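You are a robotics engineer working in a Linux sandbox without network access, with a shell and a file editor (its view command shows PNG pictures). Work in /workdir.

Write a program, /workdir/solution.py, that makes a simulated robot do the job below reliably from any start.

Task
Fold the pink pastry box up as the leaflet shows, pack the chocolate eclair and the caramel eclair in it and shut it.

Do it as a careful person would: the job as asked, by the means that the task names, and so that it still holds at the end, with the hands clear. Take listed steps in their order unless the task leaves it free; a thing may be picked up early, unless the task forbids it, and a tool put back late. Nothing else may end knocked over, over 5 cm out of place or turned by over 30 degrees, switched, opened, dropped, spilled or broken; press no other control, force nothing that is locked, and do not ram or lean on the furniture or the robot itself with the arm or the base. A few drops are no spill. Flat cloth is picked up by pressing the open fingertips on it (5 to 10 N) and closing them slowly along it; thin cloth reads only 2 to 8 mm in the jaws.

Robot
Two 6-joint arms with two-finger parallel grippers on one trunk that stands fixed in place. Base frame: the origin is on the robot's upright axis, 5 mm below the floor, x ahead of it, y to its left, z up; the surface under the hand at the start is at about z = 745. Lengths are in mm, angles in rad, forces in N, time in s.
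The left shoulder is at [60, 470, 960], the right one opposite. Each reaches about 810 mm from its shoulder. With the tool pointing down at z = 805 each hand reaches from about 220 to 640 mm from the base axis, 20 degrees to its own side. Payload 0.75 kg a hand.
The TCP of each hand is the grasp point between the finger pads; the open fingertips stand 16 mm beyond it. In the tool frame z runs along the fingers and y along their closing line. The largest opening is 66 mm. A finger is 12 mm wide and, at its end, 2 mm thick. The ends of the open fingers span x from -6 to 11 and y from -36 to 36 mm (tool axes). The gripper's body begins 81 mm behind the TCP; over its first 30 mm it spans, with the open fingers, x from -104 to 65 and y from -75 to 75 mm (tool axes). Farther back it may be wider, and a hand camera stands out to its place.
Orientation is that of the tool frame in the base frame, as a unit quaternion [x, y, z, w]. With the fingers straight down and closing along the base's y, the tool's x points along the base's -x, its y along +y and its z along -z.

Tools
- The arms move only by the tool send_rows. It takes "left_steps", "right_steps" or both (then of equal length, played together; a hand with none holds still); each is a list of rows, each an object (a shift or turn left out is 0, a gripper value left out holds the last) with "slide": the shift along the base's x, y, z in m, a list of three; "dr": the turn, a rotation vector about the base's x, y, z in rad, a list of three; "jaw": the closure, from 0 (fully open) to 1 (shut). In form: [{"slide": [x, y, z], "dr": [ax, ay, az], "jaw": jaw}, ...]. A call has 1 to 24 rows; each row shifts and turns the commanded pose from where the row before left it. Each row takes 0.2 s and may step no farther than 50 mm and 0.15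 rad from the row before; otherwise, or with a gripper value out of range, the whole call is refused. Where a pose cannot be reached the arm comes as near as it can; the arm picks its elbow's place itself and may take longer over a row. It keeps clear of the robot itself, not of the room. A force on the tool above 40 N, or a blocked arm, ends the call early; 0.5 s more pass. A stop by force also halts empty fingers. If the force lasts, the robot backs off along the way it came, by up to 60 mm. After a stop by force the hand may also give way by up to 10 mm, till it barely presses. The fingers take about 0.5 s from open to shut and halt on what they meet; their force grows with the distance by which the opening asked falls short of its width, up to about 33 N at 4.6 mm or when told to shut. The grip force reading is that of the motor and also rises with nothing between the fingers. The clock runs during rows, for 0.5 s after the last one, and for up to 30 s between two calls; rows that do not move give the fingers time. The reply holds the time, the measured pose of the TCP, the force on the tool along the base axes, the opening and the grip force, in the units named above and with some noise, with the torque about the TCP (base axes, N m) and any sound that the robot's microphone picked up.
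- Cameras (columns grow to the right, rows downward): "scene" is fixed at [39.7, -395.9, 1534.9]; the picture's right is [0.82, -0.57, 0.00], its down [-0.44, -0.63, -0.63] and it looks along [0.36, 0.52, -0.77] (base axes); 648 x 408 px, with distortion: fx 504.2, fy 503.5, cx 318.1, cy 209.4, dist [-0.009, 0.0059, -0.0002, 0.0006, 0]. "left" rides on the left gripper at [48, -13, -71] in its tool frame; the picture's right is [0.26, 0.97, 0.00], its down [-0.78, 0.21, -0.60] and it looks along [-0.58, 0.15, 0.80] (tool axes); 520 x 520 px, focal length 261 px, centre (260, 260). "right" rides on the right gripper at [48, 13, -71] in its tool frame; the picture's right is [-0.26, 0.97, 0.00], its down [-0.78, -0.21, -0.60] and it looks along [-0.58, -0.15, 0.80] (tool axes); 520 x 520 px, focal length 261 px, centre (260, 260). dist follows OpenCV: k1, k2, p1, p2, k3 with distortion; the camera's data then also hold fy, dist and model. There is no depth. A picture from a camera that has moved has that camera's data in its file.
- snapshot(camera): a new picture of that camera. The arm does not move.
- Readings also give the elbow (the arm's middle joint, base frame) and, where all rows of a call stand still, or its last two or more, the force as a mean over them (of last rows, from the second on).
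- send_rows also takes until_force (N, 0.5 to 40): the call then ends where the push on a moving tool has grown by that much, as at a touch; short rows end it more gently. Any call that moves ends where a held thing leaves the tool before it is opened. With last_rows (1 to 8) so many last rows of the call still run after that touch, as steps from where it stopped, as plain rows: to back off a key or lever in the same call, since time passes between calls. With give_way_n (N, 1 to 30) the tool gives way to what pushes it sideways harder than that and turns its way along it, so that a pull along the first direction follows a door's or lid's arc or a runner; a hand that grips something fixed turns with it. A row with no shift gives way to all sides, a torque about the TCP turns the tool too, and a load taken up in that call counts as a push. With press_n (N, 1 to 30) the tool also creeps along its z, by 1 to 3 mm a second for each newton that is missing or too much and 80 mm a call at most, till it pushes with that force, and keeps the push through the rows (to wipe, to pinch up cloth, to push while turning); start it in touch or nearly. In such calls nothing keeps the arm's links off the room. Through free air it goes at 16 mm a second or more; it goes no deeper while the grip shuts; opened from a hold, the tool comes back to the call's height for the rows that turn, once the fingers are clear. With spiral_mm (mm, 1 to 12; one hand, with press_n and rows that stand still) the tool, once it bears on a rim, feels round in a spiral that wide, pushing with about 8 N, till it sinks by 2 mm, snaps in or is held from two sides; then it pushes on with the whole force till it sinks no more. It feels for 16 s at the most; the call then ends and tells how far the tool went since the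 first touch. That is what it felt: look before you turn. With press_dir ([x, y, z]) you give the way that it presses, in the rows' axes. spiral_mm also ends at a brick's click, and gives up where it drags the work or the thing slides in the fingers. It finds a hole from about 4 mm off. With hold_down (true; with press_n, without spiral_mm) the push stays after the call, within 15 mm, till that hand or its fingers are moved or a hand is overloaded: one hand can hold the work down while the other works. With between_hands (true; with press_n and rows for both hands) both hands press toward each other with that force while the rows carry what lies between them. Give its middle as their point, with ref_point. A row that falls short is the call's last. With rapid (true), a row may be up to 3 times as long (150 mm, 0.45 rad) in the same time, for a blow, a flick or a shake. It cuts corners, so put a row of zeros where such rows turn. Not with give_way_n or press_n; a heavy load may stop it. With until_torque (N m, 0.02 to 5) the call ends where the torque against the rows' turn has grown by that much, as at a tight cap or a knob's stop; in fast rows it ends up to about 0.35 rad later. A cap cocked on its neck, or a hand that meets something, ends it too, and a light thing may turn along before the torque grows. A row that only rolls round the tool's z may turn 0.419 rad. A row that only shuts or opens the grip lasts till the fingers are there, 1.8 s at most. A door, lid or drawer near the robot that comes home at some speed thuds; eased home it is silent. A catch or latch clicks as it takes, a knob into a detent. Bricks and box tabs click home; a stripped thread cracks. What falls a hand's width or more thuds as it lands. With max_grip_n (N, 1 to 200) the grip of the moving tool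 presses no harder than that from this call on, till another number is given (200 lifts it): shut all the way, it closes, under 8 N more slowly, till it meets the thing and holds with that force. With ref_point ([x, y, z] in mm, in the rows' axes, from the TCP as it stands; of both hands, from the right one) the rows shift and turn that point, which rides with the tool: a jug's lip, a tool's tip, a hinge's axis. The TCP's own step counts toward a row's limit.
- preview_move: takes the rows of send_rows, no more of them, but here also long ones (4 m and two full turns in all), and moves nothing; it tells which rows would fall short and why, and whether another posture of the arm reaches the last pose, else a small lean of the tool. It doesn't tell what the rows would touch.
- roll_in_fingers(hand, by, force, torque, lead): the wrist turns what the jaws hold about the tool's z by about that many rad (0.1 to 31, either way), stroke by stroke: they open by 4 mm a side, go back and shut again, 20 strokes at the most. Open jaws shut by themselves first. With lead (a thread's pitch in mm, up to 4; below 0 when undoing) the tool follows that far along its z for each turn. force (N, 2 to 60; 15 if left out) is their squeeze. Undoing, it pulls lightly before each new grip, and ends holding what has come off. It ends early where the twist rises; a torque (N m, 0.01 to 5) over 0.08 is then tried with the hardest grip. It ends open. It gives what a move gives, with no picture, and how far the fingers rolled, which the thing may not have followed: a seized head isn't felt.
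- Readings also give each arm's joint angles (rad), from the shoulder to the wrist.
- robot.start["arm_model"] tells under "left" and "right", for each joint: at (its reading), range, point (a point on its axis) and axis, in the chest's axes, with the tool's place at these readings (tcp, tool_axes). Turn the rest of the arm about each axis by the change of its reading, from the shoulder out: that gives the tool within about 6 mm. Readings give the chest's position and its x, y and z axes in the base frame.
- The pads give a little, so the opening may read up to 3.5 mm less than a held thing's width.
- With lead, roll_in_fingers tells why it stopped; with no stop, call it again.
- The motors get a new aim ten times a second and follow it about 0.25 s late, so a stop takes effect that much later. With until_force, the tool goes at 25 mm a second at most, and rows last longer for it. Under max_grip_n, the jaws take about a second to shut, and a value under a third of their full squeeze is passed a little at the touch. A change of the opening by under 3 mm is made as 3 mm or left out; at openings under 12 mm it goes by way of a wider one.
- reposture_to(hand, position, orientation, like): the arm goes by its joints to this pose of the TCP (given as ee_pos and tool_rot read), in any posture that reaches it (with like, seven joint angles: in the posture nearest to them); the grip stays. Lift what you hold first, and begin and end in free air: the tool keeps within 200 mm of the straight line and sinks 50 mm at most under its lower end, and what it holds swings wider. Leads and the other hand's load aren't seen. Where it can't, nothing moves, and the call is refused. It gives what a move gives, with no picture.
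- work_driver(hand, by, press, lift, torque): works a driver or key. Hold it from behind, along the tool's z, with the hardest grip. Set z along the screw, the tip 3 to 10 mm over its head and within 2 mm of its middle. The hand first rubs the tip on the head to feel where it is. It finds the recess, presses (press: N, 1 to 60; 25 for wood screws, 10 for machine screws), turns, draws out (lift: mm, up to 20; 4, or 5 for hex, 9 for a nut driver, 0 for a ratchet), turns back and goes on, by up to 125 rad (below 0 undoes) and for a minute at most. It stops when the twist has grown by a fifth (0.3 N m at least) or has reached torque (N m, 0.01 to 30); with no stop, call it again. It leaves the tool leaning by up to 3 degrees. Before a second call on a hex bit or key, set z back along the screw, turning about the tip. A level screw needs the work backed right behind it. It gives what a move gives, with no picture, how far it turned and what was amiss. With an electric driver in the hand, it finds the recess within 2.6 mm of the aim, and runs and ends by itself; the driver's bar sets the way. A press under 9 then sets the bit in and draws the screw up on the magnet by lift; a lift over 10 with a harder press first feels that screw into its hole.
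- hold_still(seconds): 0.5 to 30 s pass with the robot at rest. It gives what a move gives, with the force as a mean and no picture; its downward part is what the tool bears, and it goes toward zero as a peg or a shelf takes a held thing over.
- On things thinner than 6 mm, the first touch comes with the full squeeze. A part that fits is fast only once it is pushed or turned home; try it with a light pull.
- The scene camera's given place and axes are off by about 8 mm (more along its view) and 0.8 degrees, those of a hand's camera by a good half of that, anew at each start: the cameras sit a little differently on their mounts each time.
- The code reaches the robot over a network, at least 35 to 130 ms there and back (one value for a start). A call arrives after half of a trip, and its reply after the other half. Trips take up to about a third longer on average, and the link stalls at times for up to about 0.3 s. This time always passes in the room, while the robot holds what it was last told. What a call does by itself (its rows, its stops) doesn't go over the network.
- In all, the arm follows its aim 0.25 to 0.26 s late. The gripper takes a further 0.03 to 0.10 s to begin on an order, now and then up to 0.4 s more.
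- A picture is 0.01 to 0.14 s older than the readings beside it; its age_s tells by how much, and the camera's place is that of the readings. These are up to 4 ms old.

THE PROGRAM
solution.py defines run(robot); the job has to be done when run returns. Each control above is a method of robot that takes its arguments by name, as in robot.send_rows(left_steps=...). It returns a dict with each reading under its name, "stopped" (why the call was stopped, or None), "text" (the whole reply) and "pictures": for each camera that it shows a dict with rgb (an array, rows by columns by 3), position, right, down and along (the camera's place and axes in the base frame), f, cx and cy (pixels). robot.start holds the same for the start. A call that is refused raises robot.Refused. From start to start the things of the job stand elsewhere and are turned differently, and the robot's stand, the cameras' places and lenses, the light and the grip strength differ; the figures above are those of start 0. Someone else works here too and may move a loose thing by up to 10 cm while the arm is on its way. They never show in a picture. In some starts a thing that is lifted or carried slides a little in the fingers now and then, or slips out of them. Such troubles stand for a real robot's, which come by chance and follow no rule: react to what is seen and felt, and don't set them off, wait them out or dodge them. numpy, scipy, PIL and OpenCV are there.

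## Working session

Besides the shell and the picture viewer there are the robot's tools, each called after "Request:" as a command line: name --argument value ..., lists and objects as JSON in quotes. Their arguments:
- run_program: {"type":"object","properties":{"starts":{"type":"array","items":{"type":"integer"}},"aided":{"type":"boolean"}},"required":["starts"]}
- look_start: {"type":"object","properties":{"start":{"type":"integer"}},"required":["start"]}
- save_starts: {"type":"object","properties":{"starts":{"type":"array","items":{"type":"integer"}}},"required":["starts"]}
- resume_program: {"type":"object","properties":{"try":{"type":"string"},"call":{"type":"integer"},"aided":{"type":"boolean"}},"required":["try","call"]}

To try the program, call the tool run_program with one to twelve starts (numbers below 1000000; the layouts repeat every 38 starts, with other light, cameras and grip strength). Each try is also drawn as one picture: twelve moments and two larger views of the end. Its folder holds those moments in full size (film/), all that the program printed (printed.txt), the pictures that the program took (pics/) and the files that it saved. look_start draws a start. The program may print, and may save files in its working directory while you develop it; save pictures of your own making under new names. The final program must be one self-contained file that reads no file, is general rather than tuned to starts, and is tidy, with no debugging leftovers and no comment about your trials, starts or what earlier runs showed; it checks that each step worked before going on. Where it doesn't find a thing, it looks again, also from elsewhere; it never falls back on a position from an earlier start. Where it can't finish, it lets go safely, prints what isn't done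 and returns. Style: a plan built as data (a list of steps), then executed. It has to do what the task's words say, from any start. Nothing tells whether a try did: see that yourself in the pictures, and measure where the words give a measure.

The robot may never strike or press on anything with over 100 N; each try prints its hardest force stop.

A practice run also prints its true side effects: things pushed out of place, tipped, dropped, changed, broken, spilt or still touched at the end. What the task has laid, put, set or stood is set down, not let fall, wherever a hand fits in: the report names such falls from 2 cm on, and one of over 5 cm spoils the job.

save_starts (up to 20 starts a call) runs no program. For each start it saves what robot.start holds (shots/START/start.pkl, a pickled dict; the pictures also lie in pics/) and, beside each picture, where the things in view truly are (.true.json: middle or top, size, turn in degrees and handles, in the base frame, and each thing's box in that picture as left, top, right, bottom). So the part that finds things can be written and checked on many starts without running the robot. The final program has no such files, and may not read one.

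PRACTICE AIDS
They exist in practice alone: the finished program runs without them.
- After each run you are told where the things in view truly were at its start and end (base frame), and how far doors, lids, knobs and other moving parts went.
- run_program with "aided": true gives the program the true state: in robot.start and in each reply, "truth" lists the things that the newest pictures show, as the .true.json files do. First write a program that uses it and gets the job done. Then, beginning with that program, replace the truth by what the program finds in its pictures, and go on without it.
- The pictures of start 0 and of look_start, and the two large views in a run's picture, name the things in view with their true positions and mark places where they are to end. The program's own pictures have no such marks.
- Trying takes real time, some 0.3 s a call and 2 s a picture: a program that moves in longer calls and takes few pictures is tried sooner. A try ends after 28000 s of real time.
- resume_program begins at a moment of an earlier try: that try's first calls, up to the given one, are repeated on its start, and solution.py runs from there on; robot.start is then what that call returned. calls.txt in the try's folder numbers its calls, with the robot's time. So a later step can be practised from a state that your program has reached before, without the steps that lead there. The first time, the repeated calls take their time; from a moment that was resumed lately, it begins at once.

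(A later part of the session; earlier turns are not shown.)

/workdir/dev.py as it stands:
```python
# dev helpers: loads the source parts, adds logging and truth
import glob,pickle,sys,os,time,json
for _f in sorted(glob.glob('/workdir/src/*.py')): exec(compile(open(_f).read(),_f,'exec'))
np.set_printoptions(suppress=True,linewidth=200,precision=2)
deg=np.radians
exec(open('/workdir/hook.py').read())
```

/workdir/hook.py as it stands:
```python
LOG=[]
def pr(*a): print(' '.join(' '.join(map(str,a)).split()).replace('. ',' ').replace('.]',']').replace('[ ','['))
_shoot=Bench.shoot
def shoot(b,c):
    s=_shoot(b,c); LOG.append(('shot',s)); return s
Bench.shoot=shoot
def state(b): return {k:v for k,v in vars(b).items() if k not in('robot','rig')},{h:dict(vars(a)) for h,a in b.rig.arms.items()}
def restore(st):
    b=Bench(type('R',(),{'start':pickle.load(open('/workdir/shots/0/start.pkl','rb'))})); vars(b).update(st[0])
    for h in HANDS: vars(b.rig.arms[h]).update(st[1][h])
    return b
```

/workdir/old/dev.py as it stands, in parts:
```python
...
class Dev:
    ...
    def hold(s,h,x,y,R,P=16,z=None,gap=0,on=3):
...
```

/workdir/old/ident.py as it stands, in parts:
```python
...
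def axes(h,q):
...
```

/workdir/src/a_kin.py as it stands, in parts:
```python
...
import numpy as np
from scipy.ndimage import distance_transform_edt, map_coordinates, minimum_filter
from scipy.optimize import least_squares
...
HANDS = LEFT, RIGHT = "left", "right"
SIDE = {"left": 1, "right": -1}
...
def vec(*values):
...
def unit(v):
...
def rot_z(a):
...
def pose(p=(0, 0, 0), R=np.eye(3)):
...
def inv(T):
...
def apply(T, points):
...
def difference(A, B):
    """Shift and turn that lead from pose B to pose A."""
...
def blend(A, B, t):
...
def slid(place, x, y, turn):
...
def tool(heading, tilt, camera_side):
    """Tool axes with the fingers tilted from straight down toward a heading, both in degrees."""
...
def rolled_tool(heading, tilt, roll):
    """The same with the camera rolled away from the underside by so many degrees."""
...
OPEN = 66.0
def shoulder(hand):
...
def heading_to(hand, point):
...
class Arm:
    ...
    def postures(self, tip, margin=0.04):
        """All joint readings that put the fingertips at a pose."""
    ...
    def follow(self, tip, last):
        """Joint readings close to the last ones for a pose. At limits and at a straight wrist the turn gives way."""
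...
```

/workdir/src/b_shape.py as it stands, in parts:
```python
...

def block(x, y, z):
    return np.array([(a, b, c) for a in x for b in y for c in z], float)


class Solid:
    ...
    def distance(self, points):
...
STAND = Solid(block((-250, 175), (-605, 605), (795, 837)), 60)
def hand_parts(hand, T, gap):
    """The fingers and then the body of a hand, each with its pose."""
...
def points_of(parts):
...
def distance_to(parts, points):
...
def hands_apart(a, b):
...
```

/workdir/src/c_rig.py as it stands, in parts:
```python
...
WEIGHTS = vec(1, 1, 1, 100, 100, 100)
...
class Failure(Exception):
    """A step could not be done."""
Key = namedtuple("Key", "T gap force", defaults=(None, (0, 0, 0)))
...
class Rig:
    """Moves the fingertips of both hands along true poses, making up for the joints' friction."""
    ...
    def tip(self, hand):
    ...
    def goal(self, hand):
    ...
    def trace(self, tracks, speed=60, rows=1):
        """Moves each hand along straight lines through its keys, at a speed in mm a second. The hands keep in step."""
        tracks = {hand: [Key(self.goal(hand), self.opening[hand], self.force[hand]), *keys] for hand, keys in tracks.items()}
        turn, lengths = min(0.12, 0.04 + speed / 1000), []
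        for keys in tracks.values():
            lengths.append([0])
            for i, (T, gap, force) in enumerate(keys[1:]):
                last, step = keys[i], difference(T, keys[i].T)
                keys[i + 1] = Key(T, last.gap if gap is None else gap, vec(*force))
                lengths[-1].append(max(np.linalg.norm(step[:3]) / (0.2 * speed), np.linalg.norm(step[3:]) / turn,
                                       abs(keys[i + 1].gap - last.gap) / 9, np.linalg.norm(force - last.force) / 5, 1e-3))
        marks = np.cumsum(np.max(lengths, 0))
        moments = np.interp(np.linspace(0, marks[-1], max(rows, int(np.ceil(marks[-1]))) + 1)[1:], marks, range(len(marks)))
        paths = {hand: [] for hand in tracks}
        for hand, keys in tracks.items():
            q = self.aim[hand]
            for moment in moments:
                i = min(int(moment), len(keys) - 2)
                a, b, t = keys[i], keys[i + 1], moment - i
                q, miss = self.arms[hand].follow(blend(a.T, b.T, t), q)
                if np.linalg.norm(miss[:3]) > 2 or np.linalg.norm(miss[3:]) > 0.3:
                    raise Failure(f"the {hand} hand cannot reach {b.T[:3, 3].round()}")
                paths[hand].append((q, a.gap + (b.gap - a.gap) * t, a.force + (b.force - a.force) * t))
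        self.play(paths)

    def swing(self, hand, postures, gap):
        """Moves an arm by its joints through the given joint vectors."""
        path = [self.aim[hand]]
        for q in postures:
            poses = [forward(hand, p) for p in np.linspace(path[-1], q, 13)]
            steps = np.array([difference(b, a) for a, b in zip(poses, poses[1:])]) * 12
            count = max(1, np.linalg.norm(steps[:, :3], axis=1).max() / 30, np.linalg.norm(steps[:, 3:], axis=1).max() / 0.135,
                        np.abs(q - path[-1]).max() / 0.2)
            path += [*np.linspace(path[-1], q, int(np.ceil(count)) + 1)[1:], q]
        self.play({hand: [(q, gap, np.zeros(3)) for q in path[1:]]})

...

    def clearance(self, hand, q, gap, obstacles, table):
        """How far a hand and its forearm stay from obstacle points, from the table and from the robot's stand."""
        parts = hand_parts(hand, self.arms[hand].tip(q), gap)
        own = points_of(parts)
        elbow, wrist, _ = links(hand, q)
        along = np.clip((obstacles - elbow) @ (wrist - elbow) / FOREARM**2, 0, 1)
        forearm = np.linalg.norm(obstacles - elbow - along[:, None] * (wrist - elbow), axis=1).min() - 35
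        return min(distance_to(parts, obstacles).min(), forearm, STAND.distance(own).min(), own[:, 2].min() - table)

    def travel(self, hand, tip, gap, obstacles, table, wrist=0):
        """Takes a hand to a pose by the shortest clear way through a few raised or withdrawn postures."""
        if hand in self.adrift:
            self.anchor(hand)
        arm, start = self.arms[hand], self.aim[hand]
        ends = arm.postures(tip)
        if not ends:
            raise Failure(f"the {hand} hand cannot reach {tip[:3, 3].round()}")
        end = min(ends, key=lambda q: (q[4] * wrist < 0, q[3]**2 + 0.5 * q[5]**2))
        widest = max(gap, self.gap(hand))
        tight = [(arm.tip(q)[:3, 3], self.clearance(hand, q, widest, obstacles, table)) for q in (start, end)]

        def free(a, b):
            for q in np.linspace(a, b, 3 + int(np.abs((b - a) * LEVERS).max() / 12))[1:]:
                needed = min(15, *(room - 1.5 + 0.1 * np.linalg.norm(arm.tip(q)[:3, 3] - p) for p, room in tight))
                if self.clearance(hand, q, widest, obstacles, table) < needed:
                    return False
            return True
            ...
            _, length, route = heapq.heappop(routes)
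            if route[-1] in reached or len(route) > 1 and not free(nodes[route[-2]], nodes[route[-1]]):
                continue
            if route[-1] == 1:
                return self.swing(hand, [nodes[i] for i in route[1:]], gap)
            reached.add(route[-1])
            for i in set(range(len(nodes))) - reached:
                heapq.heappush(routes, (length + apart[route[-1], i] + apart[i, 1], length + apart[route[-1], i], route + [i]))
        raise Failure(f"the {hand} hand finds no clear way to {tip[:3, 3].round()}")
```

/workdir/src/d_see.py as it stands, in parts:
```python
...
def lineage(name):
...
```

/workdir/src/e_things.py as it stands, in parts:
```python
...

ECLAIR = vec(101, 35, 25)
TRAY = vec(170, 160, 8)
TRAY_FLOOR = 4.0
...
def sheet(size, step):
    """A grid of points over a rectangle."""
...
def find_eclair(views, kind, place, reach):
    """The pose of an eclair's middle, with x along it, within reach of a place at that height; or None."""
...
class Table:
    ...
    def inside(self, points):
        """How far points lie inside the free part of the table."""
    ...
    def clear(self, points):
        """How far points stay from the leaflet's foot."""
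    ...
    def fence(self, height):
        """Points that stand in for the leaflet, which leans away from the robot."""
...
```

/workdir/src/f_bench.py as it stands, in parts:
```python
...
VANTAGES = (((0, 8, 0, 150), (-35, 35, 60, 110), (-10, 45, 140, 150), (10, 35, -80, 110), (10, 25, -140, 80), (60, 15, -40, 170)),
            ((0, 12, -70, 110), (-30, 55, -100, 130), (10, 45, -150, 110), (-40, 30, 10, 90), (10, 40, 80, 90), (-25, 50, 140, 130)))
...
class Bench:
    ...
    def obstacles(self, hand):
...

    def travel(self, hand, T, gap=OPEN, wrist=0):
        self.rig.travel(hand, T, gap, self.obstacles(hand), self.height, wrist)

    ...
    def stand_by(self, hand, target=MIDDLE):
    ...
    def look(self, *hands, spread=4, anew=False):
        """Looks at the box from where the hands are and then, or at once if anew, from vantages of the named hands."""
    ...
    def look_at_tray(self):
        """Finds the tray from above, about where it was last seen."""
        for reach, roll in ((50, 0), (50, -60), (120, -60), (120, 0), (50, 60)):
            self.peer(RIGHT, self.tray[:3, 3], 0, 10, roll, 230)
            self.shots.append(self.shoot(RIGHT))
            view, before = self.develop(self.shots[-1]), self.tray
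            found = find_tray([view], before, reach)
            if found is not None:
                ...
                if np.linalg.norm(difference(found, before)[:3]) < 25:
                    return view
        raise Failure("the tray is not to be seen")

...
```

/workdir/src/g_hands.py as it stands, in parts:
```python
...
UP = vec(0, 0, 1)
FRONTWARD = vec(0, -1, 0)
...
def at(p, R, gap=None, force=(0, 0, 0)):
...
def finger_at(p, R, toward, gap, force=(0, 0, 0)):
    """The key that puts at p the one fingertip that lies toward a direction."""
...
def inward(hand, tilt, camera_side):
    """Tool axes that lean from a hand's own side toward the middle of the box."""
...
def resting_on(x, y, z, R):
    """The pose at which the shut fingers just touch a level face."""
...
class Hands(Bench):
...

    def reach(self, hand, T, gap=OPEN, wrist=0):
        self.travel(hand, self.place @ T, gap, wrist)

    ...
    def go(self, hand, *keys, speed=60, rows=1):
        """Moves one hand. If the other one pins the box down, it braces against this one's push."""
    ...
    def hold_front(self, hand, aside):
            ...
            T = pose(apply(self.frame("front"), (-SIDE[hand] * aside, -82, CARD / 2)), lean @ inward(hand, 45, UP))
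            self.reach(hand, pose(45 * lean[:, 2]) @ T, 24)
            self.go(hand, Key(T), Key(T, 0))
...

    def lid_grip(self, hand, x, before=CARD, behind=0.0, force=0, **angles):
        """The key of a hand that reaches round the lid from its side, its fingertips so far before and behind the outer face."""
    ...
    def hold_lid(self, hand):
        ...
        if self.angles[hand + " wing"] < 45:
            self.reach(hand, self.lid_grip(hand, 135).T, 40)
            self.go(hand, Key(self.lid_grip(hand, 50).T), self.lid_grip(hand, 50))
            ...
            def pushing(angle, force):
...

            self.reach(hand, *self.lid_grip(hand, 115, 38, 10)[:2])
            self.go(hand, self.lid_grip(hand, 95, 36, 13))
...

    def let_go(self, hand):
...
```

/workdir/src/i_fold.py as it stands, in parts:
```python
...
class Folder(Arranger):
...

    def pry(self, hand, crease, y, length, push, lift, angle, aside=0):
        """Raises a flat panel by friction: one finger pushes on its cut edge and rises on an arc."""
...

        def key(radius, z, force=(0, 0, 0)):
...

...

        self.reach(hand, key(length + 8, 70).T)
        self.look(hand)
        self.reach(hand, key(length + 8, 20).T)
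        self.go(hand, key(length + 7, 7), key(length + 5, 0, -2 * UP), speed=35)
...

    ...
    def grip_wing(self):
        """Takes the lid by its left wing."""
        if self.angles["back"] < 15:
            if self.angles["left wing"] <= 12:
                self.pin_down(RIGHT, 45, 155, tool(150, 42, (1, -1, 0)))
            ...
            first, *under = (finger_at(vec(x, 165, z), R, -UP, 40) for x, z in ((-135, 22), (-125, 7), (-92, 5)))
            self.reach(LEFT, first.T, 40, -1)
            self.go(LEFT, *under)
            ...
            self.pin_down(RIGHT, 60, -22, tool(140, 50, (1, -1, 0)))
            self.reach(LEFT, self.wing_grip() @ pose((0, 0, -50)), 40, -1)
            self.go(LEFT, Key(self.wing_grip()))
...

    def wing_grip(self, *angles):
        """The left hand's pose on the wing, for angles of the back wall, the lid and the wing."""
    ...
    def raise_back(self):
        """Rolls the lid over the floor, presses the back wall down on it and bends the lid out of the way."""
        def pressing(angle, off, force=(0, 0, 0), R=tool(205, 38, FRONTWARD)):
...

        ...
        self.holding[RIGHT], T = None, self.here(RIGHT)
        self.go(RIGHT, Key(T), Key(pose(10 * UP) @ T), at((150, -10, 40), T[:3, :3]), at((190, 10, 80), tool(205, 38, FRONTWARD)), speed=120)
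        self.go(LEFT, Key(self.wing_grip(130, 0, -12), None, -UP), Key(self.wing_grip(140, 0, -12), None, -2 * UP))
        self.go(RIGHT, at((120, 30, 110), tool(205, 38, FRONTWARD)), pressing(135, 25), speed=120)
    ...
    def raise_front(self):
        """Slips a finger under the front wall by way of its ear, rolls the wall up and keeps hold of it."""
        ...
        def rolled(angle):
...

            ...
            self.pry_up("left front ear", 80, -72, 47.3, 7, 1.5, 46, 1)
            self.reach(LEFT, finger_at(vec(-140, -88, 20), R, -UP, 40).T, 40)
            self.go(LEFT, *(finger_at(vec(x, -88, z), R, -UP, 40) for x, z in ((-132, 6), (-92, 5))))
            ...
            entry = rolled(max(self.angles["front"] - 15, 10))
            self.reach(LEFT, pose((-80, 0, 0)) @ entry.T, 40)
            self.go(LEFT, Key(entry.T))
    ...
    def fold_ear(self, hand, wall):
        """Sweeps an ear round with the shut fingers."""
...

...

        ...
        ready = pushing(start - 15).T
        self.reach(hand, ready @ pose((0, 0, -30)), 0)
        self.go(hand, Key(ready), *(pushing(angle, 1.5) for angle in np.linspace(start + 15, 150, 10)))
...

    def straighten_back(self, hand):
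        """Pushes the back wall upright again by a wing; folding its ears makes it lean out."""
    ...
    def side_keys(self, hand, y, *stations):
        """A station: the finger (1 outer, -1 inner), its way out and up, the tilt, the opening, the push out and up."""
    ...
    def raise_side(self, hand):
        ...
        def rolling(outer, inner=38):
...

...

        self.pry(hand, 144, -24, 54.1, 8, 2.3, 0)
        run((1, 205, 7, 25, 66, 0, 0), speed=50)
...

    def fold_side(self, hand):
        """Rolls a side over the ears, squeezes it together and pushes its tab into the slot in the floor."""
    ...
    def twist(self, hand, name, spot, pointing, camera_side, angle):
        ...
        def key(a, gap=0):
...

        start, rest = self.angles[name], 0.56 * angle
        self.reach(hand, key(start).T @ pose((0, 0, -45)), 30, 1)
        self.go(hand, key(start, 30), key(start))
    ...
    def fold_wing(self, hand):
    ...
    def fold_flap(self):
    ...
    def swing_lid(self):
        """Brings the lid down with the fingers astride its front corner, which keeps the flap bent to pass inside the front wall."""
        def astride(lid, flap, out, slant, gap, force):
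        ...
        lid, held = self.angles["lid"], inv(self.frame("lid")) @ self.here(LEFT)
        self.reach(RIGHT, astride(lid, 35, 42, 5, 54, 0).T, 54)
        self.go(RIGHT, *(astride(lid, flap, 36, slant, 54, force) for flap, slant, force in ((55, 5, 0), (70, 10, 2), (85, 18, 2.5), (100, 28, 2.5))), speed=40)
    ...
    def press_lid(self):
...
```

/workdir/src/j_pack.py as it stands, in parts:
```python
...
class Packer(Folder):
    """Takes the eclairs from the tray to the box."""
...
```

```bash
cd /workdir && cat > src/h_arrange.py <<'E'


# ---------------------------------------------------------------- making room

class Arranger(Hands):
    pass
E
cat > ideal.py <<'E'
# kinematic dry run without robot or vision
from dev import *
class IRig(Rig):
    quick=True
    def joints(s,h): return s.aim[h] if hasattr(s,'aim') else Rig.joints(s,h)
    def gap(s,h): return s.opening[h]
    def anchor(s,h): pass
    def grip(s,h,g,n): s.opening[h]=30 if n==GENTLE and g==0 else g
    def wait(s,t): pass
    def play(s,paths):
        n=len(next(iter(paths.values())))
        for i in range(n):
            for h,p in paths.items():
                s.jump=max(s.jump,np.abs(p[i][0]-s.aim[h]).max()); s.aim[h],s.opening[h],s.force[h]=p[i]
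            if i%3==0 or i==n-1:
                P={h:hand_parts(h,s.goal(h),s.opening[h]) for h in HANDS}; body=np.vstack([points_of(P[h][2:]) for h in paths])
                c=vec(99 if s.quick else hands_apart(*P.values()),STAND.distance(body).min(),body[:,2].min()-735)
                if c.min()<5 and not s.quick:
                    import traceback; w=' '.join(f'{f.name}:{f.lineno}' for f in traceback.extract_stack()[-7:-1] if f.name not in('go','together','trace','<module>','travel','swing','reach'))
                    s.warn[w]=np.minimum(s.warn.get(w,99),c).round()
                s.low=np.minimum(s.low,c)
    def travel(s,h,tip,gap,obs,table,wrist=0):
        if not s.quick: return Rig.travel(s,h,tip,gap,obs,table,wrist)
        ends=s.arms[h].postures(tip)
        if not ends: raise Failure(f'the {h} hand cannot reach')
        s.aim[h]=min(ends,key=lambda q:(q[4]*wrist<0,q[3]**2+.5*q[5]**2)); s.play({h:[(s.aim[h],gap,np.zeros(3))]})
START=pickle.load(open('/workdir/shots/36/start.pkl','rb'))
def spot(x,y,a): return pose((x,y,735),rot_z(deg(a)))
class Ideal(Packer):
    def __init__(s,place,angles={},quick=True,**places):
        R=type('R',(),{'start':START}); super().__init__(R); g=s.rig=IRig(R); g.quick=True; g.low=vec(99,99,99); g.jump=0; g.warn={}
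        s.place=place; s.angles.update(angles); s.places={**dict.fromkeys(('walls','packing','wings','lid'),place),**places}
        for h in HANDS: s.stand_by(h)
        g.quick=quick
    def glance(s,*a,**k): return True
    def peer(s,*a): return s.rig.quick or super().peer(*a)
    def check_grip(s,*a): pass
UPB={'back':85,'lid':-24}; ERECT={**UPB,'back':89,'front':89,**{f'{h} {n}':90 for h in HANDS for n in('front ear','back ear','outer','top','inner')}}
def walls(b):
    b.raise_front(); b.fold_ear(RIGHT,'back'); b.fold_ear(RIGHT,'front'); b.fold_ear(LEFT,'front'); b.fold_ear(LEFT,'back'); b.angles['back']=75; b.straighten_back(LEFT); b.fold_side(LEFT); b.fold_side(RIGHT)
def wings(b): b.fold_wing(LEFT); b.fold_wing(RIGHT); b.let_go(RIGHT)
def lid(b): b.fold_flap(); b.swing_lid(); b.press_lid()
PH={'back':(lambda b:b.raise_back(),{}),'walls':(walls,UPB),'wings':(wings,ERECT),'lid':(lid,{**ERECT,'left wing':100,'right wing':100,'lid':-10})}
if __name__=='__main__':
    for n,p in(('back',(350,100,-80)),('walls',(395,50,-90)),('wings',(352,0,-90)),('lid',(378,0,-90))):
        b=Ideal(spot(*p),PH[n][1],False,walls=spot(395,50,-90)); t=time.time()
        try: PH[n][0](b)
        except Failure as e: import traceback; print(e,[f'{f.name}:{f.lineno}' for f in traceback.extract_tb(e.__traceback__)][1:-2])
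        pr(n,b.rig.low,round(b.rig.jump,2),round(time.time()-t),b.rig.warn)
E
python3 ideal.py
```

```text
the right hand cannot reach [390.  87. 788.] ['<lambda>:43', 'raise_back:83', 'go:67']
back [37.74 30.33 15 ] 0.6 1 {}
the left hand cannot reach [362. 112. 770.] ['walls:40', 'raise_front:123', 'go:67']
walls [43.83 68.06 11.91] 0.12 1 {}
wings [36.55 98.81 32.61] 0.2 3 {}
lid [20.96 12.15 30.43] 0.52 2 {}
```

```bash
cd /workdir && sed -n '83p;123p' src/i_fold.py; cat > t1.py <<'E'
from ideal import *
_p=IRig.play
def play(s,paths):
    _p(s,paths)
    if H in paths: O.append((len(paths[H]),s.aim[H].round(2)))
IRig.play=play
for n,p,H in(('back',(350,100,-80),RIGHT),('walls',(395,50,-90),LEFT)):
    O=[]; b=Ideal(spot(*p),PH[n][1],False,walls=spot(395,50,-90))
    try: PH[n][0](b)
    except Failure as e: pr(*O[-6:])
E
python3 t1.py
```

```text
        self.go(RIGHT, at((120, 30, 110), tool(205, 38, FRONTWARD)), pressing(135, 25), speed=120)
        self.go(LEFT, *(rolled(angle) for angle in np.linspace(start, 90, 8)), speed=50)
(11, array([1.08, 0.73, 1.81, 0.08, -0.27, 0.07])) (6, array([1.08, 0.77, 1.8 , 0.07, -0.29, 0.08])) (5, array([1.08, 0.77, 1.8 , 0.07, -0.29, 0.08])) (6, array([1.08, 0.77, 1.8 , 0.07, -0.29, 0.08])) (24, array([1.08, 0.77, 1.8 , 0.07, -0.29, 0.08])) (18, array([0.58, 0.71, 1.45, -2.34, -1.12, 3.01]))
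(4, array([0.84, 0.46, 1.9 , 0.24, 0.63, 0.65])) (5, array([0.8 , 0.46, 1.98, 0.27, 0.57, 0.58])) (4, array([0.78, 0.3 , 1.98, 0.22, 0.73, 0.62])) (17, array([0.43, 0.54, 2.37, -1.31, -0.88, 1.85])) (5, array([0.58, 0.62, 2.27, -1.18, -0.84, 1.86])) (5, array([0.65, 0.62, 2.22, -1.15, -0.8 , 1.92]))
```

```bash
cd /workdir && python3 - <<'E'
import re
s=open('src/c_rig.py').read()
s=s.replace('''    def travel(self, hand, tip, gap, obstacles, table, wrist=0):
        """Takes a hand to a pose by the shortest clear way through a few raised or withdrawn postures."""
''','''    def travel(self, hand, end, gap, obstacles, table):
        """Takes an arm to a posture by the shortest clear way through a few raised or withdrawn ones."""
''')
a=s.index('        ends = arm.postures(tip)'); b=s.index('        widest =')
s=s[:a]+s[b:]
s=s.replace('finds no clear way to {tip[:3, 3].round()}','finds no clear way to {arm.tip(end)[:3, 3].round()}')
s=s.replace('''    def clearance(''','''    def posture(self, hand, tip, later=()):
        """The joint readings for a pose from which the later poses can be followed best."""
        arm = self.arms[hand]

        def strain(q):
            cost = 0.05 * (q[3]**2 + 0.5 * q[5]**2 + np.abs(q - self.aim[hand]).max())
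            for a, b in zip([tip, *later], later):
                steps = 1 + int(np.abs(difference(b, a) * WEIGHTS).max() / 20)
                for t in np.linspace(0, 1, steps + 1)[1:]:
                    last, (q, miss) = q, arm.follow(blend(a, b, t), q)
                    cost += ((q - last)**2).sum() + np.linalg.norm(miss * WEIGHTS) / 10
            return cost

        ends = arm.postures(tip)
        if not ends:
            raise Failure(f"the {hand} hand cannot reach {tip[:3, 3].round()}")
        return min(ends, key=strain)

    def clearance(''')
a=s.index('        paths = {hand: [] for hand in tracks}'); b=s.index('    def swing')
s=s[:a]+'''        paths = {hand: [(self.aim[hand],)] for hand in tracks}
        for moment in moments:
            states, i = {}, min(int(moment), len(marks) - 2)
            for hand, keys in tracks.items():
                a, b, t, last = keys[i], keys[i + 1], moment - i, paths[hand][-1][0]
                q, miss = self.arms[hand].follow(blend(a.T, b.T, t), last)
                if np.linalg.norm(miss[:3]) > 2 or np.linalg.norm(miss[3:]) > 0.3:
                    raise Failure(f"the {hand} hand cannot reach {b.T[:3, 3].round()}")
                states[hand] = last, q, a.gap + (b.gap - a.gap) * t, a.force + (b.force - a.force) * t
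            pieces = 1 + int(max(np.abs(q - last).max() for last, q, _, _ in states.values()) / 0.25)
            for hand, (last, q, gap, force) in states.items():
                paths[hand] += [(between, gap, force) for between in np.linspace(last, q, pieces + 1)[1:]]
        self.play({hand: path[1:] for hand, path in paths.items()})

'''+s[b:]
open('src/c_rig.py','w').write(s)
s=open('src/f_bench.py').read()
s=s.replace('''    def travel(self, hand, T, gap=OPEN, wrist=0):
        self.rig.travel(hand, T, gap, self.obstacles(hand), self.height, wrist)''','''    def travel(self, hand, T, gap=OPEN, later=()):
        self.rig.travel(hand, self.rig.posture(hand, T, later), gap, self.obstacles(hand), self.height)''')
open('src/f_bench.py','w').write(s)
s=open('src/g_hands.py').read()
s=s.replace('''    def reach(self, hand, T, gap=OPEN, wrist=0):
        self.travel(hand, self.place @ T, gap, wrist)''','''    def reach(self, hand, T, gap=OPEN, later=()):
        """Takes a hand to a pose by a clear way, in a posture that suits the keys that come later."""
        self.travel(hand, self.place @ T, gap, [self.place @ key.T for key in later])''')
s=s.replace('''            self.reach(hand, self.lid_grip(hand, 135).T, 40)''','''            self.reach(hand, self.lid_grip(hand, 135).T, 40, [self.lid_grip(hand, 50)])''')
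s=s.replace('''self.reach(hand, *self.lid_grip(hand, 115, 38, 10)[:2])''','''self.reach(hand, self.lid_grip(hand, 115, 38, 10).T, 48, [self.lid_grip(hand, 41), self.lid_grip(hand, 41, lid=5)])''')
s=s.replace('pose(45 * lean[:, 2]) @ T, 24)','pose(45 * lean[:, 2]) @ T, 24, [Key(T)])')
open('src/g_hands.py','w').write(s)
s=open('src/i_fold.py').read()
s=s.replace('''        """Takes the lid by its left wing."""
''','''        """Takes the lid by its left wing."""
        later = [Key(self.wing_grip(back, 0, 45 - 0.4 * back)) for back in range(20, 141, 20)]
''').replace('first.T, 40, -1)','first.T, 40, later)').replace('pose((0, 0, -50)), 40, -1)','pose((0, 0, -50)), 40, later)')
s=s.replace('''at((150, -10, 40), T[:3, :3]), at((190, 10, 80), tool(205, 38, FRONTWARD)), speed=120)
''','''at((150, -10, 40), T[:3, :3]), at((175, -5, 70), T[:3, :3]), speed=120)
''').replace('''        self.go(RIGHT, at((120, 30, 110), tool(205, 38, FRONTWARD)), pressing(135, 25), speed=120)
        self.go(RIGHT, pressing(136, 3))
''','''        self.angles["back"] = 135
        self.reach(RIGHT, pose((130, 30, 110), tool(205, 38, FRONTWARD)), 0, [pressing(155, 3), pressing(100, 4, R=tool(210, 55, FRONTWARD))])
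        self.angles["back"] = 80
        self.go(RIGHT, pressing(135, 25), pressing(136, 3), speed=80)
''')
s=s.replace('''            self.reach(LEFT, finger_at(vec(-140, -88, 20), R, -UP, 40).T, 40)''','''            self.reach(LEFT, finger_at(vec(-140, -88, 20), R, -UP, 40).T, 40, [rolled(20), rolled(90)])''')
s=s.replace('pose((-80, 0, 0)) @ entry.T, 40)','pose((-80, 0, 0)) @ entry.T, 40, [entry, rolled(90)])')
s=s.replace('self.reach(hand, ready @ pose((0, 0, -30)), 0)','self.reach(hand, ready @ pose((0, 0, -30)), 0, [pushing(60), pushing(150)])')
s=s.replace('pose((0, 0, -45)), 30, 1)','pose((0, 0, -45)), 30, [key(a) for a in np.linspace(start, angle, 5)])')
s=s.replace('astride(lid, 35, 42, 5, 54, 0).T, 54)','astride(lid, 35, 42, 5, 54, 0).T, 54, [astride(a, 114, 35, 36, 45, 0) for a in (5, 70)])')
s=s.replace('def pry(self, hand, crease, y, length, push, lift, angle, aside=0):','def pry(self, hand, crease, y, length, push, lift, angle, aside=0, later=()):')
s=s.replace('''        self.reach(hand, key(length + 8, 70).T)
        self.look(hand)
        self.reach(hand, key(length + 8, 20).T)''','''        self.reach(hand, key(length + 8, 70).T, OPEN, later)
        self.look(hand)
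        self.reach(hand, key(length + 8, 20).T, OPEN, later)''')
s=s.replace('self.pry(hand, 144, -24, 54.1, 8, 2.3, 0)','self.pry(hand, 144, -24, 54.1, 8, 2.3, 0, later=self.side_keys(hand, -15, rolling(15), rolling(90), (-1, 79, 16, 0, 0, 0, 0)))')
open('src/i_fold.py','w').write(s)
s=open('ideal.py').read()
a=s.index('    def travel(s'); b=s.index('START=')
s=s[:a]+'''    def travel(s,h,q,gap,*a):
        if not s.quick: return Rig.travel(s,h,q,gap,*a)
        s.aim[h]=q; s.play({h:[(q,gap,np.zeros(3))]})
'''+s[b:]
open('ideal.py','w').write(s)
E
python3 ideal.py
```

```text
back [18.08 30.33 15 ] 0.2 2 {}
walls [21.63 56.18 11.91] 0.23 6 {}
wings [36.55 98.81 32.61] 0.2 3 {}
lid [20.96 12.15 30.43] 0.23 2 {}
```

```bash
cd /workdir && cat > feas.py <<'E'
import os; os.environ['OPENBLAS_NUM_THREADS']='1'
from ideal import *
Ideal.obstacles=lambda s,h:None
for n in sys.argv[1:]:
    print(n,'rows x=430..310, cols y=210..-60 step 30, yaw -60..-110')
    for x in range(430,309,-20):
        o=''
        for a in range(-60,-111,-10):
            for y in range(210,-61,-30):
                b=Ideal(spot(x,y,a),PH[n][1])
                try: PH[n][0](b); o+='#' if b.rig.low[1]>6 else 's'
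                except Failure as e: o+='l' if 'left' in str(e) else 'r'
            o+=' '
        print(x,o,flush=True)
E
(python3 feas.py walls wings > f1.txt 2>&1 &) ; timeout 570 python3 feas.py back lid > f2.txt 2>&1; cat f2.txt f1.txt
```

```text
back rows x=430..310, cols y=210..-60 step 30, yaw -60..-110
430 rrrrrrrrrr rrrrrrrrr# rrrrrrr#ll rrrrrlllll rrrrllllll rrrlllllll 
410 rrrrrrrrrr rrrrrrrr## rrrrrr###l rrrrr#llll rrr#llllll rrllllllll 
390 rrrrrrrrr# rrrrrrr### rrrrr##### rrrr###lll rrr##lllll rlllllllll 
370 rrrrrrrrss rrrrrr#### rrrrr##### rrr#####ll rr####llll rsslllllll 
350 rrrrrrrsss rrrrrr#### rrrr###### rrr######l rsssssslll ssssslllll 
330 rrrrrrssss rrrrrsssss rrr####### rrssssssss rsssssssll ssssssllll 
310 rrrrrrssss rrrrssssss rrr####### rrssssssss rssssssssl ssssssslll 
lid rows x=430..310, cols y=210..-60 step 30, yaw -60..-110
430 rrrrrrrrrr rrrrrrrrrr rrrrrrrrrr rrrrrrrrr# rrrrrrr### rrrrr####l 
410 rrrrrrrrrr rrrrrrrrrr rrrrrrrrrr rrrrrrrr## rrrrrr#### rrrr###### 
390 rrrrrrrrrr rrrrrrrrrr rrrrrrrrr# rrrrrrr### rrrrr##### rrrrssssss 
370 rrrrrrrrrr rrrrrrrrrr rrrrrrrr## rrrrrr#### rrrrssssss rrrsssssss 
350 rrrrrrrrrr rrrrrrrrrs rrrrrrr### rrrrrsssss rrrrssssss rrrsssssss 
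330 rrrrrrrrrr rrrrrrrrss rrrrrrssss rrrrrsssss rrrsssssss rrrrrsssss 
310 rrrrrrrrrl rrrrrrrsss rrrrrrssss rrrrssssss rrrsssssss rrrrrrrsss 
walls rows x=430..310, cols y=210..-60 step 30, yaw -60..-110
430 rrrrrrr##l rrr####### rr######## r######### r########l rlllllllll 
410 rrrrrsssss rrr####### rr######## r######### r######### r####lllll 
```

```bash
cd /workdir && cat > src/h_arrange.py <<'E'


# ---------------------------------------------------------------- making room

def outline(*names):
    return EDGE_POINTS[np.isin(EDGE_PANEL, [NAMES.index(name) for name in names])][::6] * (1, 1, 0)


Stage = namedtuple("Stage", "footprint overhead stations")
Stage.__doc__ = "What a stage of the job needs free on the table and above it, and the places (x, y, degrees) that suit both arms."
STAGES = {
    "flat": Stage(outline(*NAMES), vec((-190, 225, 0), (-110, 225, 0)),
                  ((345, 60, -82), (335, 88, -82), (360, 85, -89), (318, 60, -80), (355, 20, -82), (320, 20, -80), (320, -20, -80))),
    "walls": Stage(np.vstack([outline(*(name for name in NAMES if "lid" not in lineage(name))), block((240,), (-60, -20, 20), (0,))]),
                   block((-170, 0, 170), (135,), (0,)),
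                   ((395, 50, -90), (395, 95, -92), (400, 135, -94), (395, 0, -88), (378, 50, -90), (378, 0, -90))),
    "packing": Stage(sheet((200, 140), 20), block((-120, 120), (110,), (0,)), ((360, 0, -90), (345, 20, -90))),
    "wings": Stage(sheet((200, 140), 20), block((-120, 120), (150,), (0,)), ((352, 0, -90),)),
    "lid": Stage(sheet((200, 140), 20), block((-120, 120), (150,), (0,)), ((380, 0, -91), (392, 25, -98))),
}
BALANCE = vec(0, 40, 0)


def off_tray(tray, points):
    return (np.abs(apply(inv(tray), points)[..., :2]) - TRAY[0] / 2).max(-1)


def shortfall(room, needed):
    return np.maximum(needed - room, 0).max(-1)


class Arranger(Hands):
    """Finds places at which both arms can work on the box, and slides the tray and the blank accordingly."""

    def __init__(self, robot):
        super().__init__(robot)
        self.places = {}
        self.tray_moved = np.zeros(3)

    def choose_places(self):
        """Chooses the box's place for each stage; gives the shift of the tray that makes room for them all."""
        shifts = block(np.arange(-160, 161, 10), np.arange(-260, 101, 10), (0,))
        rim, middles = apply(self.tray, sheet(TRAY, 45)) + shifts[:, None], self.tray[:3, 3] + shifts
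        blank, length = apply(self.place, STAGES["flat"].footprint), np.linalg.norm(shifts, axis=1)
        cost = length + 80 * (length > 0) + 20 * (
            shortfall(self.table.inside(rim), -8) + shortfall(self.table.clear(rim), 10)
            + np.max([shortfall(off_tray(self.tray, blank - part * shifts[:, None]), 8 * part) for part in (0.3, 0.6, 1)], 0)
            + np.maximum(np.linalg.norm((middles - shoulder(RIGHT))[:, :2], axis=1) - 535, 0) + np.maximum(300 - middles[:, 0], 0))
        options = {}
        for name, stage in STAGES.items():
            places = [pose((x, y, self.height), rot_z(np.radians(yaw))) for x, y, yaw in stage.stations]
            options[name] = places, np.array([12 * rank + 20 * (
                shortfall(off_tray(self.tray, apply(T, stage.footprint) - shifts[:, None]), 15)
                + 2 * shortfall(self.table.clear(apply(T, np.vstack([stage.footprint, stage.overhead]))), 8)
                + shortfall(self.table.inside(apply(T, sheet((130, 70), 200))), 0)) for rank, T in enumerate(places)])
            cost += options[name][1].min(0)
        self.places = {name: places[costs[:, cost.argmin()].argmin()] for name, (places, costs) in options.items()}
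        return shifts[cost.argmin()]

    def can_reach(self, hand, T, gap):
        """Whether a hand gets to a pose with its body clear of the robot's stand and of the leaflet."""
        body = hand_parts(hand, T, gap)[2:]
        return (any(0.55 < q[2] < 2.75 for q in self.rig.arms[hand].postures(T, 0.15)) and STAND.distance(points_of(body)).min() > 10
                and distance_to(body, self.table.fence(self.height)).min(initial=99) > 10)

    def slide_tray(self, by):
        """Pinches the tray's rim where the fingers stay farthest from the eclairs, and slides it."""
        eclairs = np.vstack([np.zeros((1, 3))] + [apply(T, sheet(ECLAIR, 8)) for T in self.eclairs.values()])
        grips = []
        for quarter, along, tilt, camera in block(range(4), (0, -30, 30), (5, 20, 35, -12), (-1, 1)):
            T = self.tray @ pose(R=rot_z(quarter * np.pi / 2)) @ pose((TRAY[int(quarter) % 2] / 2 - 1, along, 5), tool(180, tilt, (0, camera, 0)))
            room = min(distance_to(hand_parts(RIGHT, T, 26), eclairs).min(), 14)
            grips.append((abs(tilt - 12) + abs(along) / 3 - 5 * room + 10 * T[:3, 0] @ unit(T[:3, 3] - shoulder(RIGHT)), T))
        grip = next((T for _, T in sorted(grips, key=lambda grip: grip[0])
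                     if self.can_reach(RIGHT, T, 26) and self.can_reach(RIGHT, pose(by) @ T, 26)), None)
        if grip is None:
            raise Failure("the tray's rim is out of reach")
        end = pose(by) @ grip
        self.travel(RIGHT, pose(45 * UP) @ grip, 26, [grip, end])
        self.rig.trace({RIGHT: [Key(pose(10 * UP) @ grip), Key(grip, None, -2 * UP), Key(grip, 0, -UP)]}, 30)
        self.check_grip(RIGHT, "tray")
        self.rig.trace({RIGHT: [Key(end, None, -UP)]}, 50)
        self.rig.trace({RIGHT: [Key(end, 20), Key(pose(45 * UP) @ end)]}, 50)
        self.tray = pose(by) @ self.tray

    def move_tray(self, wanted):
        """Slides the tray by what wanted() asks for, until that is next to nothing."""
        for _ in range(3):
            by, before = wanted(), self.tray[:3, 3]
            if np.linalg.norm(by) < 15:
                return
            self.slide_tray(by)
            self.look_at_tray()
            self.tray_moved += self.tray[:3, 3] - before
        raise Failure("the tray does not follow the hand")

    def make_room(self):
        self.look_at_tray()
        self.move_tray(self.choose_places)

    def return_tray(self):
        if np.linalg.norm(self.tray_moved) > 15:
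            self.look_at_tray()
            self.clear_way()
            self.move_tray(lambda: -self.tray_moved)

    def clear_way(self):
        """Pushes the shut box along until it is out of the tray's way home."""
        way, R = [pose(-part * self.tray_moved) @ self.tray for part in (0.5, 1)], inward(RIGHT, 40, -UP)
        for _ in range(5):
            need = next((d for d in range(0, 250, 10)
                         if all(off_tray(T, apply(self.place, sheet((170, 110), 15) - (d, 0, 0))).min() > 10 for T in way)), 250)
            if not need:
                return
            stroke = min(need + 10, 90)
            self.reach(RIGHT, pose((100, 0, 70), R), 60)
            self.go(RIGHT, *(at((x, 0, z), R) for x, z in ((100, 22), (88 - stroke, 22), (105 - stroke, 25), (105 - stroke, 80))), speed=40)
            self.place = self.place @ pose((-stroke, 0, 0))
            self.look(*HANDS, spread=10, anew=True)
        raise Failure("the box stays in the tray's way")

    def next_stop(self, goal):
        """The end of one stroke on the blank's cheapest way to a place, round the tray and the leaflet."""
        shape, steps, home = (21, 33, 36), vec(20, 20, np.pi / 18), (7, 12, 0)
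        origin = goal @ pose(BALANCE)
        points = STAGES["flat"].footprint[::2] - BALANCE
        shifts = block(np.arange(shape[0]) - home[0], np.arange(shape[1]) - home[1], (0,)) * 20
        cost = np.zeros(shape)
        for k in range(shape[2]):
            moved = apply(slid(origin, 0, 0, k * steps[2]), points) + shifts[:, None]
            cost[..., k] = (shortfall(off_tray(self.tray, moved), 15) + shortfall(self.table.clear(moved), 15) + shortfall(moved[..., 0], 160) / 4
                            + shortfall(self.table.inside(moved.mean(1, keepdims=True)), 70)).reshape(shape[:2]) / 3
        moves = block(*[(-1, 0, 1)] * 3).astype(int)
        lengths, to_go = np.linalg.norm(moves, axis=1), np.full(shape, 1e6)
        for _ in range(50):
            to_go = grey_erosion(to_go, structure=-lengths.reshape(3, 3, 3), mode="wrap") + cost
            to_go[home], to_go[[0, -1]], to_go[:, [0, -1]] = 0, 1e6, 1e6
        cell = (difference(self.place @ pose(BALANCE), origin)[[0, 1, 5]] / steps).round().astype(int) + home
        for _ in range(3):
            cell += moves[(to_go[tuple(((cell + moves) % shape).T)] + 0.99 * lengths).argmin()]
        return slid(origin, *(cell - home) * steps) @ pose(-BALANCE)

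    def footholds(self, hand, stop):
        """Spots well inside the blank on which a hand can press all along a stroke, each with the tool's axes."""
        for spot in [(x, 0, 0) for x in range(-150, 151, 50)] + [(0, y, 0) for y in (-50, 60, 110, 160, 200)]:
            ends = [apply(T, spot) for T in (self.place, stop)]
            for tilt, turn in ((30, 0), (42, 0), (15, 0), (25, -50), (5, 0)):
                R = rolled_tool(heading_to(hand, np.mean(ends, 0)) + turn * SIDE[hand], tilt, 0)
                if all(self.table.inside(p[None])[0] > 15 and self.can_reach(hand, pose(p + 5 * UP, R), 0) for p in ends):
                    yield vec(*spot), R
                    break

    def slide_blank(self):
        """Drags the flat blank under pressing fingertips: two of them steer it, one only draws it nearer."""
        for _ in range(16):
            off = difference(self.places["flat"], self.place)
            if np.linalg.norm(off[:2]) < 9 and abs(off[5]) < 0.045:
                return
            stop = self.next_stop(self.places["flat"])
            holds = {hand: list(self.footholds(hand, stop)) for hand in HANDS}
            choices = [(200 + np.linalg.norm(hold[0] - BALANCE), {hand: hold}) for hand in HANDS for hold in holds[hand]]
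            choices += [(np.linalg.norm((a[0] + b[0]) / 2 - BALANCE) - min(np.linalg.norm(a[0] - b[0]), 220), {LEFT: a, RIGHT: b})
                        for a in holds[LEFT] for b in holds[RIGHT] if min(T[1, :3] @ (a[0] - b[0]) for T in (self.place, stop)) > 90]
            way = [blend(self.place, stop, t) for t in (0, 0.4, 0.8, 1.15)]
            for _, choice in sorted(choices, key=lambda c: c[0]):
                tracks = {hand: [resting_on(*apply(T, spot + CARD * UP), R) for T in way] for hand, (spot, R) in choice.items()}
                if len(tracks) == 1 or all(hands_apart(*(hand_parts(hand, tracks[hand][i], 0) for hand in HANDS)) > 25 for i in (0, -1)):
                    break
            else:
                raise Failure("the flat box is out of reach")
            for hand in HANDS:
                self.stand_by(hand)
            for hand, poses in tracks.items():
                self.travel(hand, pose(15 * UP) @ poses[0], 0, poses)
            self.rig.trace({hand: [Key(poses[0]), *(Key(T, None, -6 * UP) for T in poses), Key(poses[-1]), Key(pose(30 * UP) @ poses[-1])]
                            for hand, poses in tracks.items()}, 50)
            self.rig.trace({hand: [Key(poses[-1] @ pose((0, 0, -120)), OPEN)] for hand, poses in tracks.items()}, 120)
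            self.place = stop
            self.look(*HANDS, spread=15)
        raise Failure("the flat box does not follow the hands")
E
python3 - <<'E'
s=open('/workdir/src/b_shape.py').read()
s=s.replace('''def block(x, y, z):
    return np.array([(a, b, c) for a in x for b in y for c in z], float)''','''def block(*values):
    """Every combination of one value from each list."""
    return np.stack(np.meshgrid(*values, indexing="ij"), -1).reshape(-1, len(values)).astype(float)''')
open('/workdir/src/b_shape.py','w').write(s)
s=open('/workdir/src/a_kin.py').read()
s=s.replace('distance_transform_edt, map_coordinates, minimum_filter','distance_transform_edt, grey_erosion, map_coordinates')
open('/workdir/src/a_kin.py','w').write(s)
s=open('/workdir/src/f_bench.py').read()
s=s.replace('''                    return view
        raise Failure("the tray''','''                    seen = {kind: find_eclair([view], kind, found @ pose((0, 0, TRAY_FLOOR + ECLAIR[2] / 2)), 60) for kind in KINDS}
                    self.eclairs = {kind: T for kind, T in seen.items() if T is not None}
                    return
        raise Failure("the tray''')
open('/workdir/src/f_bench.py','w').write(s)
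s=open('/workdir/src/e_things.py').read()
s=s.replace('ECLAIR = ','KINDS = ("chocolate", "caramel")\nECLAIR = ',1)
open('/workdir/src/e_things.py','w').write(s)
E
cat > src/k_plan.py <<'E'


# ---------------------------------------------------------------- the plan

Step = namedtuple("Step", "name action arguments", defaults=((),))
ATTEMPTS = 3
PLAN = [
    Step("find the flat box", Packer.find_blank),
    Step("calibrate the arms on it", Packer.survey, (VANTAGES[0],)),
    Step("find the tray and the free part of the table", Packer.map_table),
    Step("make room between the arms", Packer.make_room),
    Step("slide the flat box between the arms", Packer.slide_blank),
    Step("calibrate the arms there", Packer.survey, (VANTAGES[1],)),
    Step("fold up the back wall", Packer.raise_back),
    Step("fold up the front wall", Packer.raise_front),
    Step("fold in the right back ear", Packer.fold_ear, (RIGHT, "back")),
    Step("fold in the right front ear", Packer.fold_ear, (RIGHT, "front")),
    Step("fold in the left front ear", Packer.fold_ear, (LEFT, "front")),
    Step("fold in the left back ear", Packer.fold_ear, (LEFT, "back")),
    Step("set the back wall upright", Packer.straighten_back, (LEFT,)),
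    Step("fold and lock the left side", Packer.fold_side, (LEFT,)),
    Step("fold and lock the right side", Packer.fold_side, (RIGHT,)),
    Step("pack the chocolate eclair", Packer.pack, ("chocolate", 26, 20, 5)),
    Step("pack the caramel eclair", Packer.pack, ("caramel", -12, 0, 4)),
    Step("fold the lid's left wing", Packer.fold_wing, (LEFT,)),
    Step("fold the lid's right wing", Packer.fold_wing, (RIGHT,)),
    Step("fold the tuck flap", Packer.fold_flap),
    Step("lower the lid", Packer.swing_lid),
    Step("press the lid shut", Packer.press_lid),
    Step("put the tray back", Packer.return_tray),
    Step("take the hands away", Packer.withdraw),
]


def attempt(packer, action, *arguments):
    """Runs an action, which checks its own result; gives what went wrong, or None."""
    try:
        action(packer, *arguments)
    except (Failure, packer.robot.Refused) as trouble:
        return trouble


def run(robot):
    packer = Packer(robot)
    for number, step in enumerate(PLAN):
        for _ in range(ATTEMPTS):
            trouble = attempt(packer, step.action, *step.arguments)
            if trouble is None:
                break
            print(f"Could not {step.name}: {trouble}.")
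            attempt(packer, Packer.withdraw)
            if packer.table:
                attempt(packer, Packer.look, *HANDS)
        else:
            print("Not done: " + "; ".join(step.name for step in PLAN[number:]) + ".")
            return
E
cat f1.txt
```

```text
walls rows x=430..310, cols y=210..-60 step 30, yaw -60..-110
430 rrrrrrr##l rrr####### rr######## r######### r########l rlllllllll 
410 rrrrrsssss rrr####### rr######## r######### r######### r####lllll 
390 rrrrsslsss rrssssssss r######### r######### r######### rrssssslll 
```

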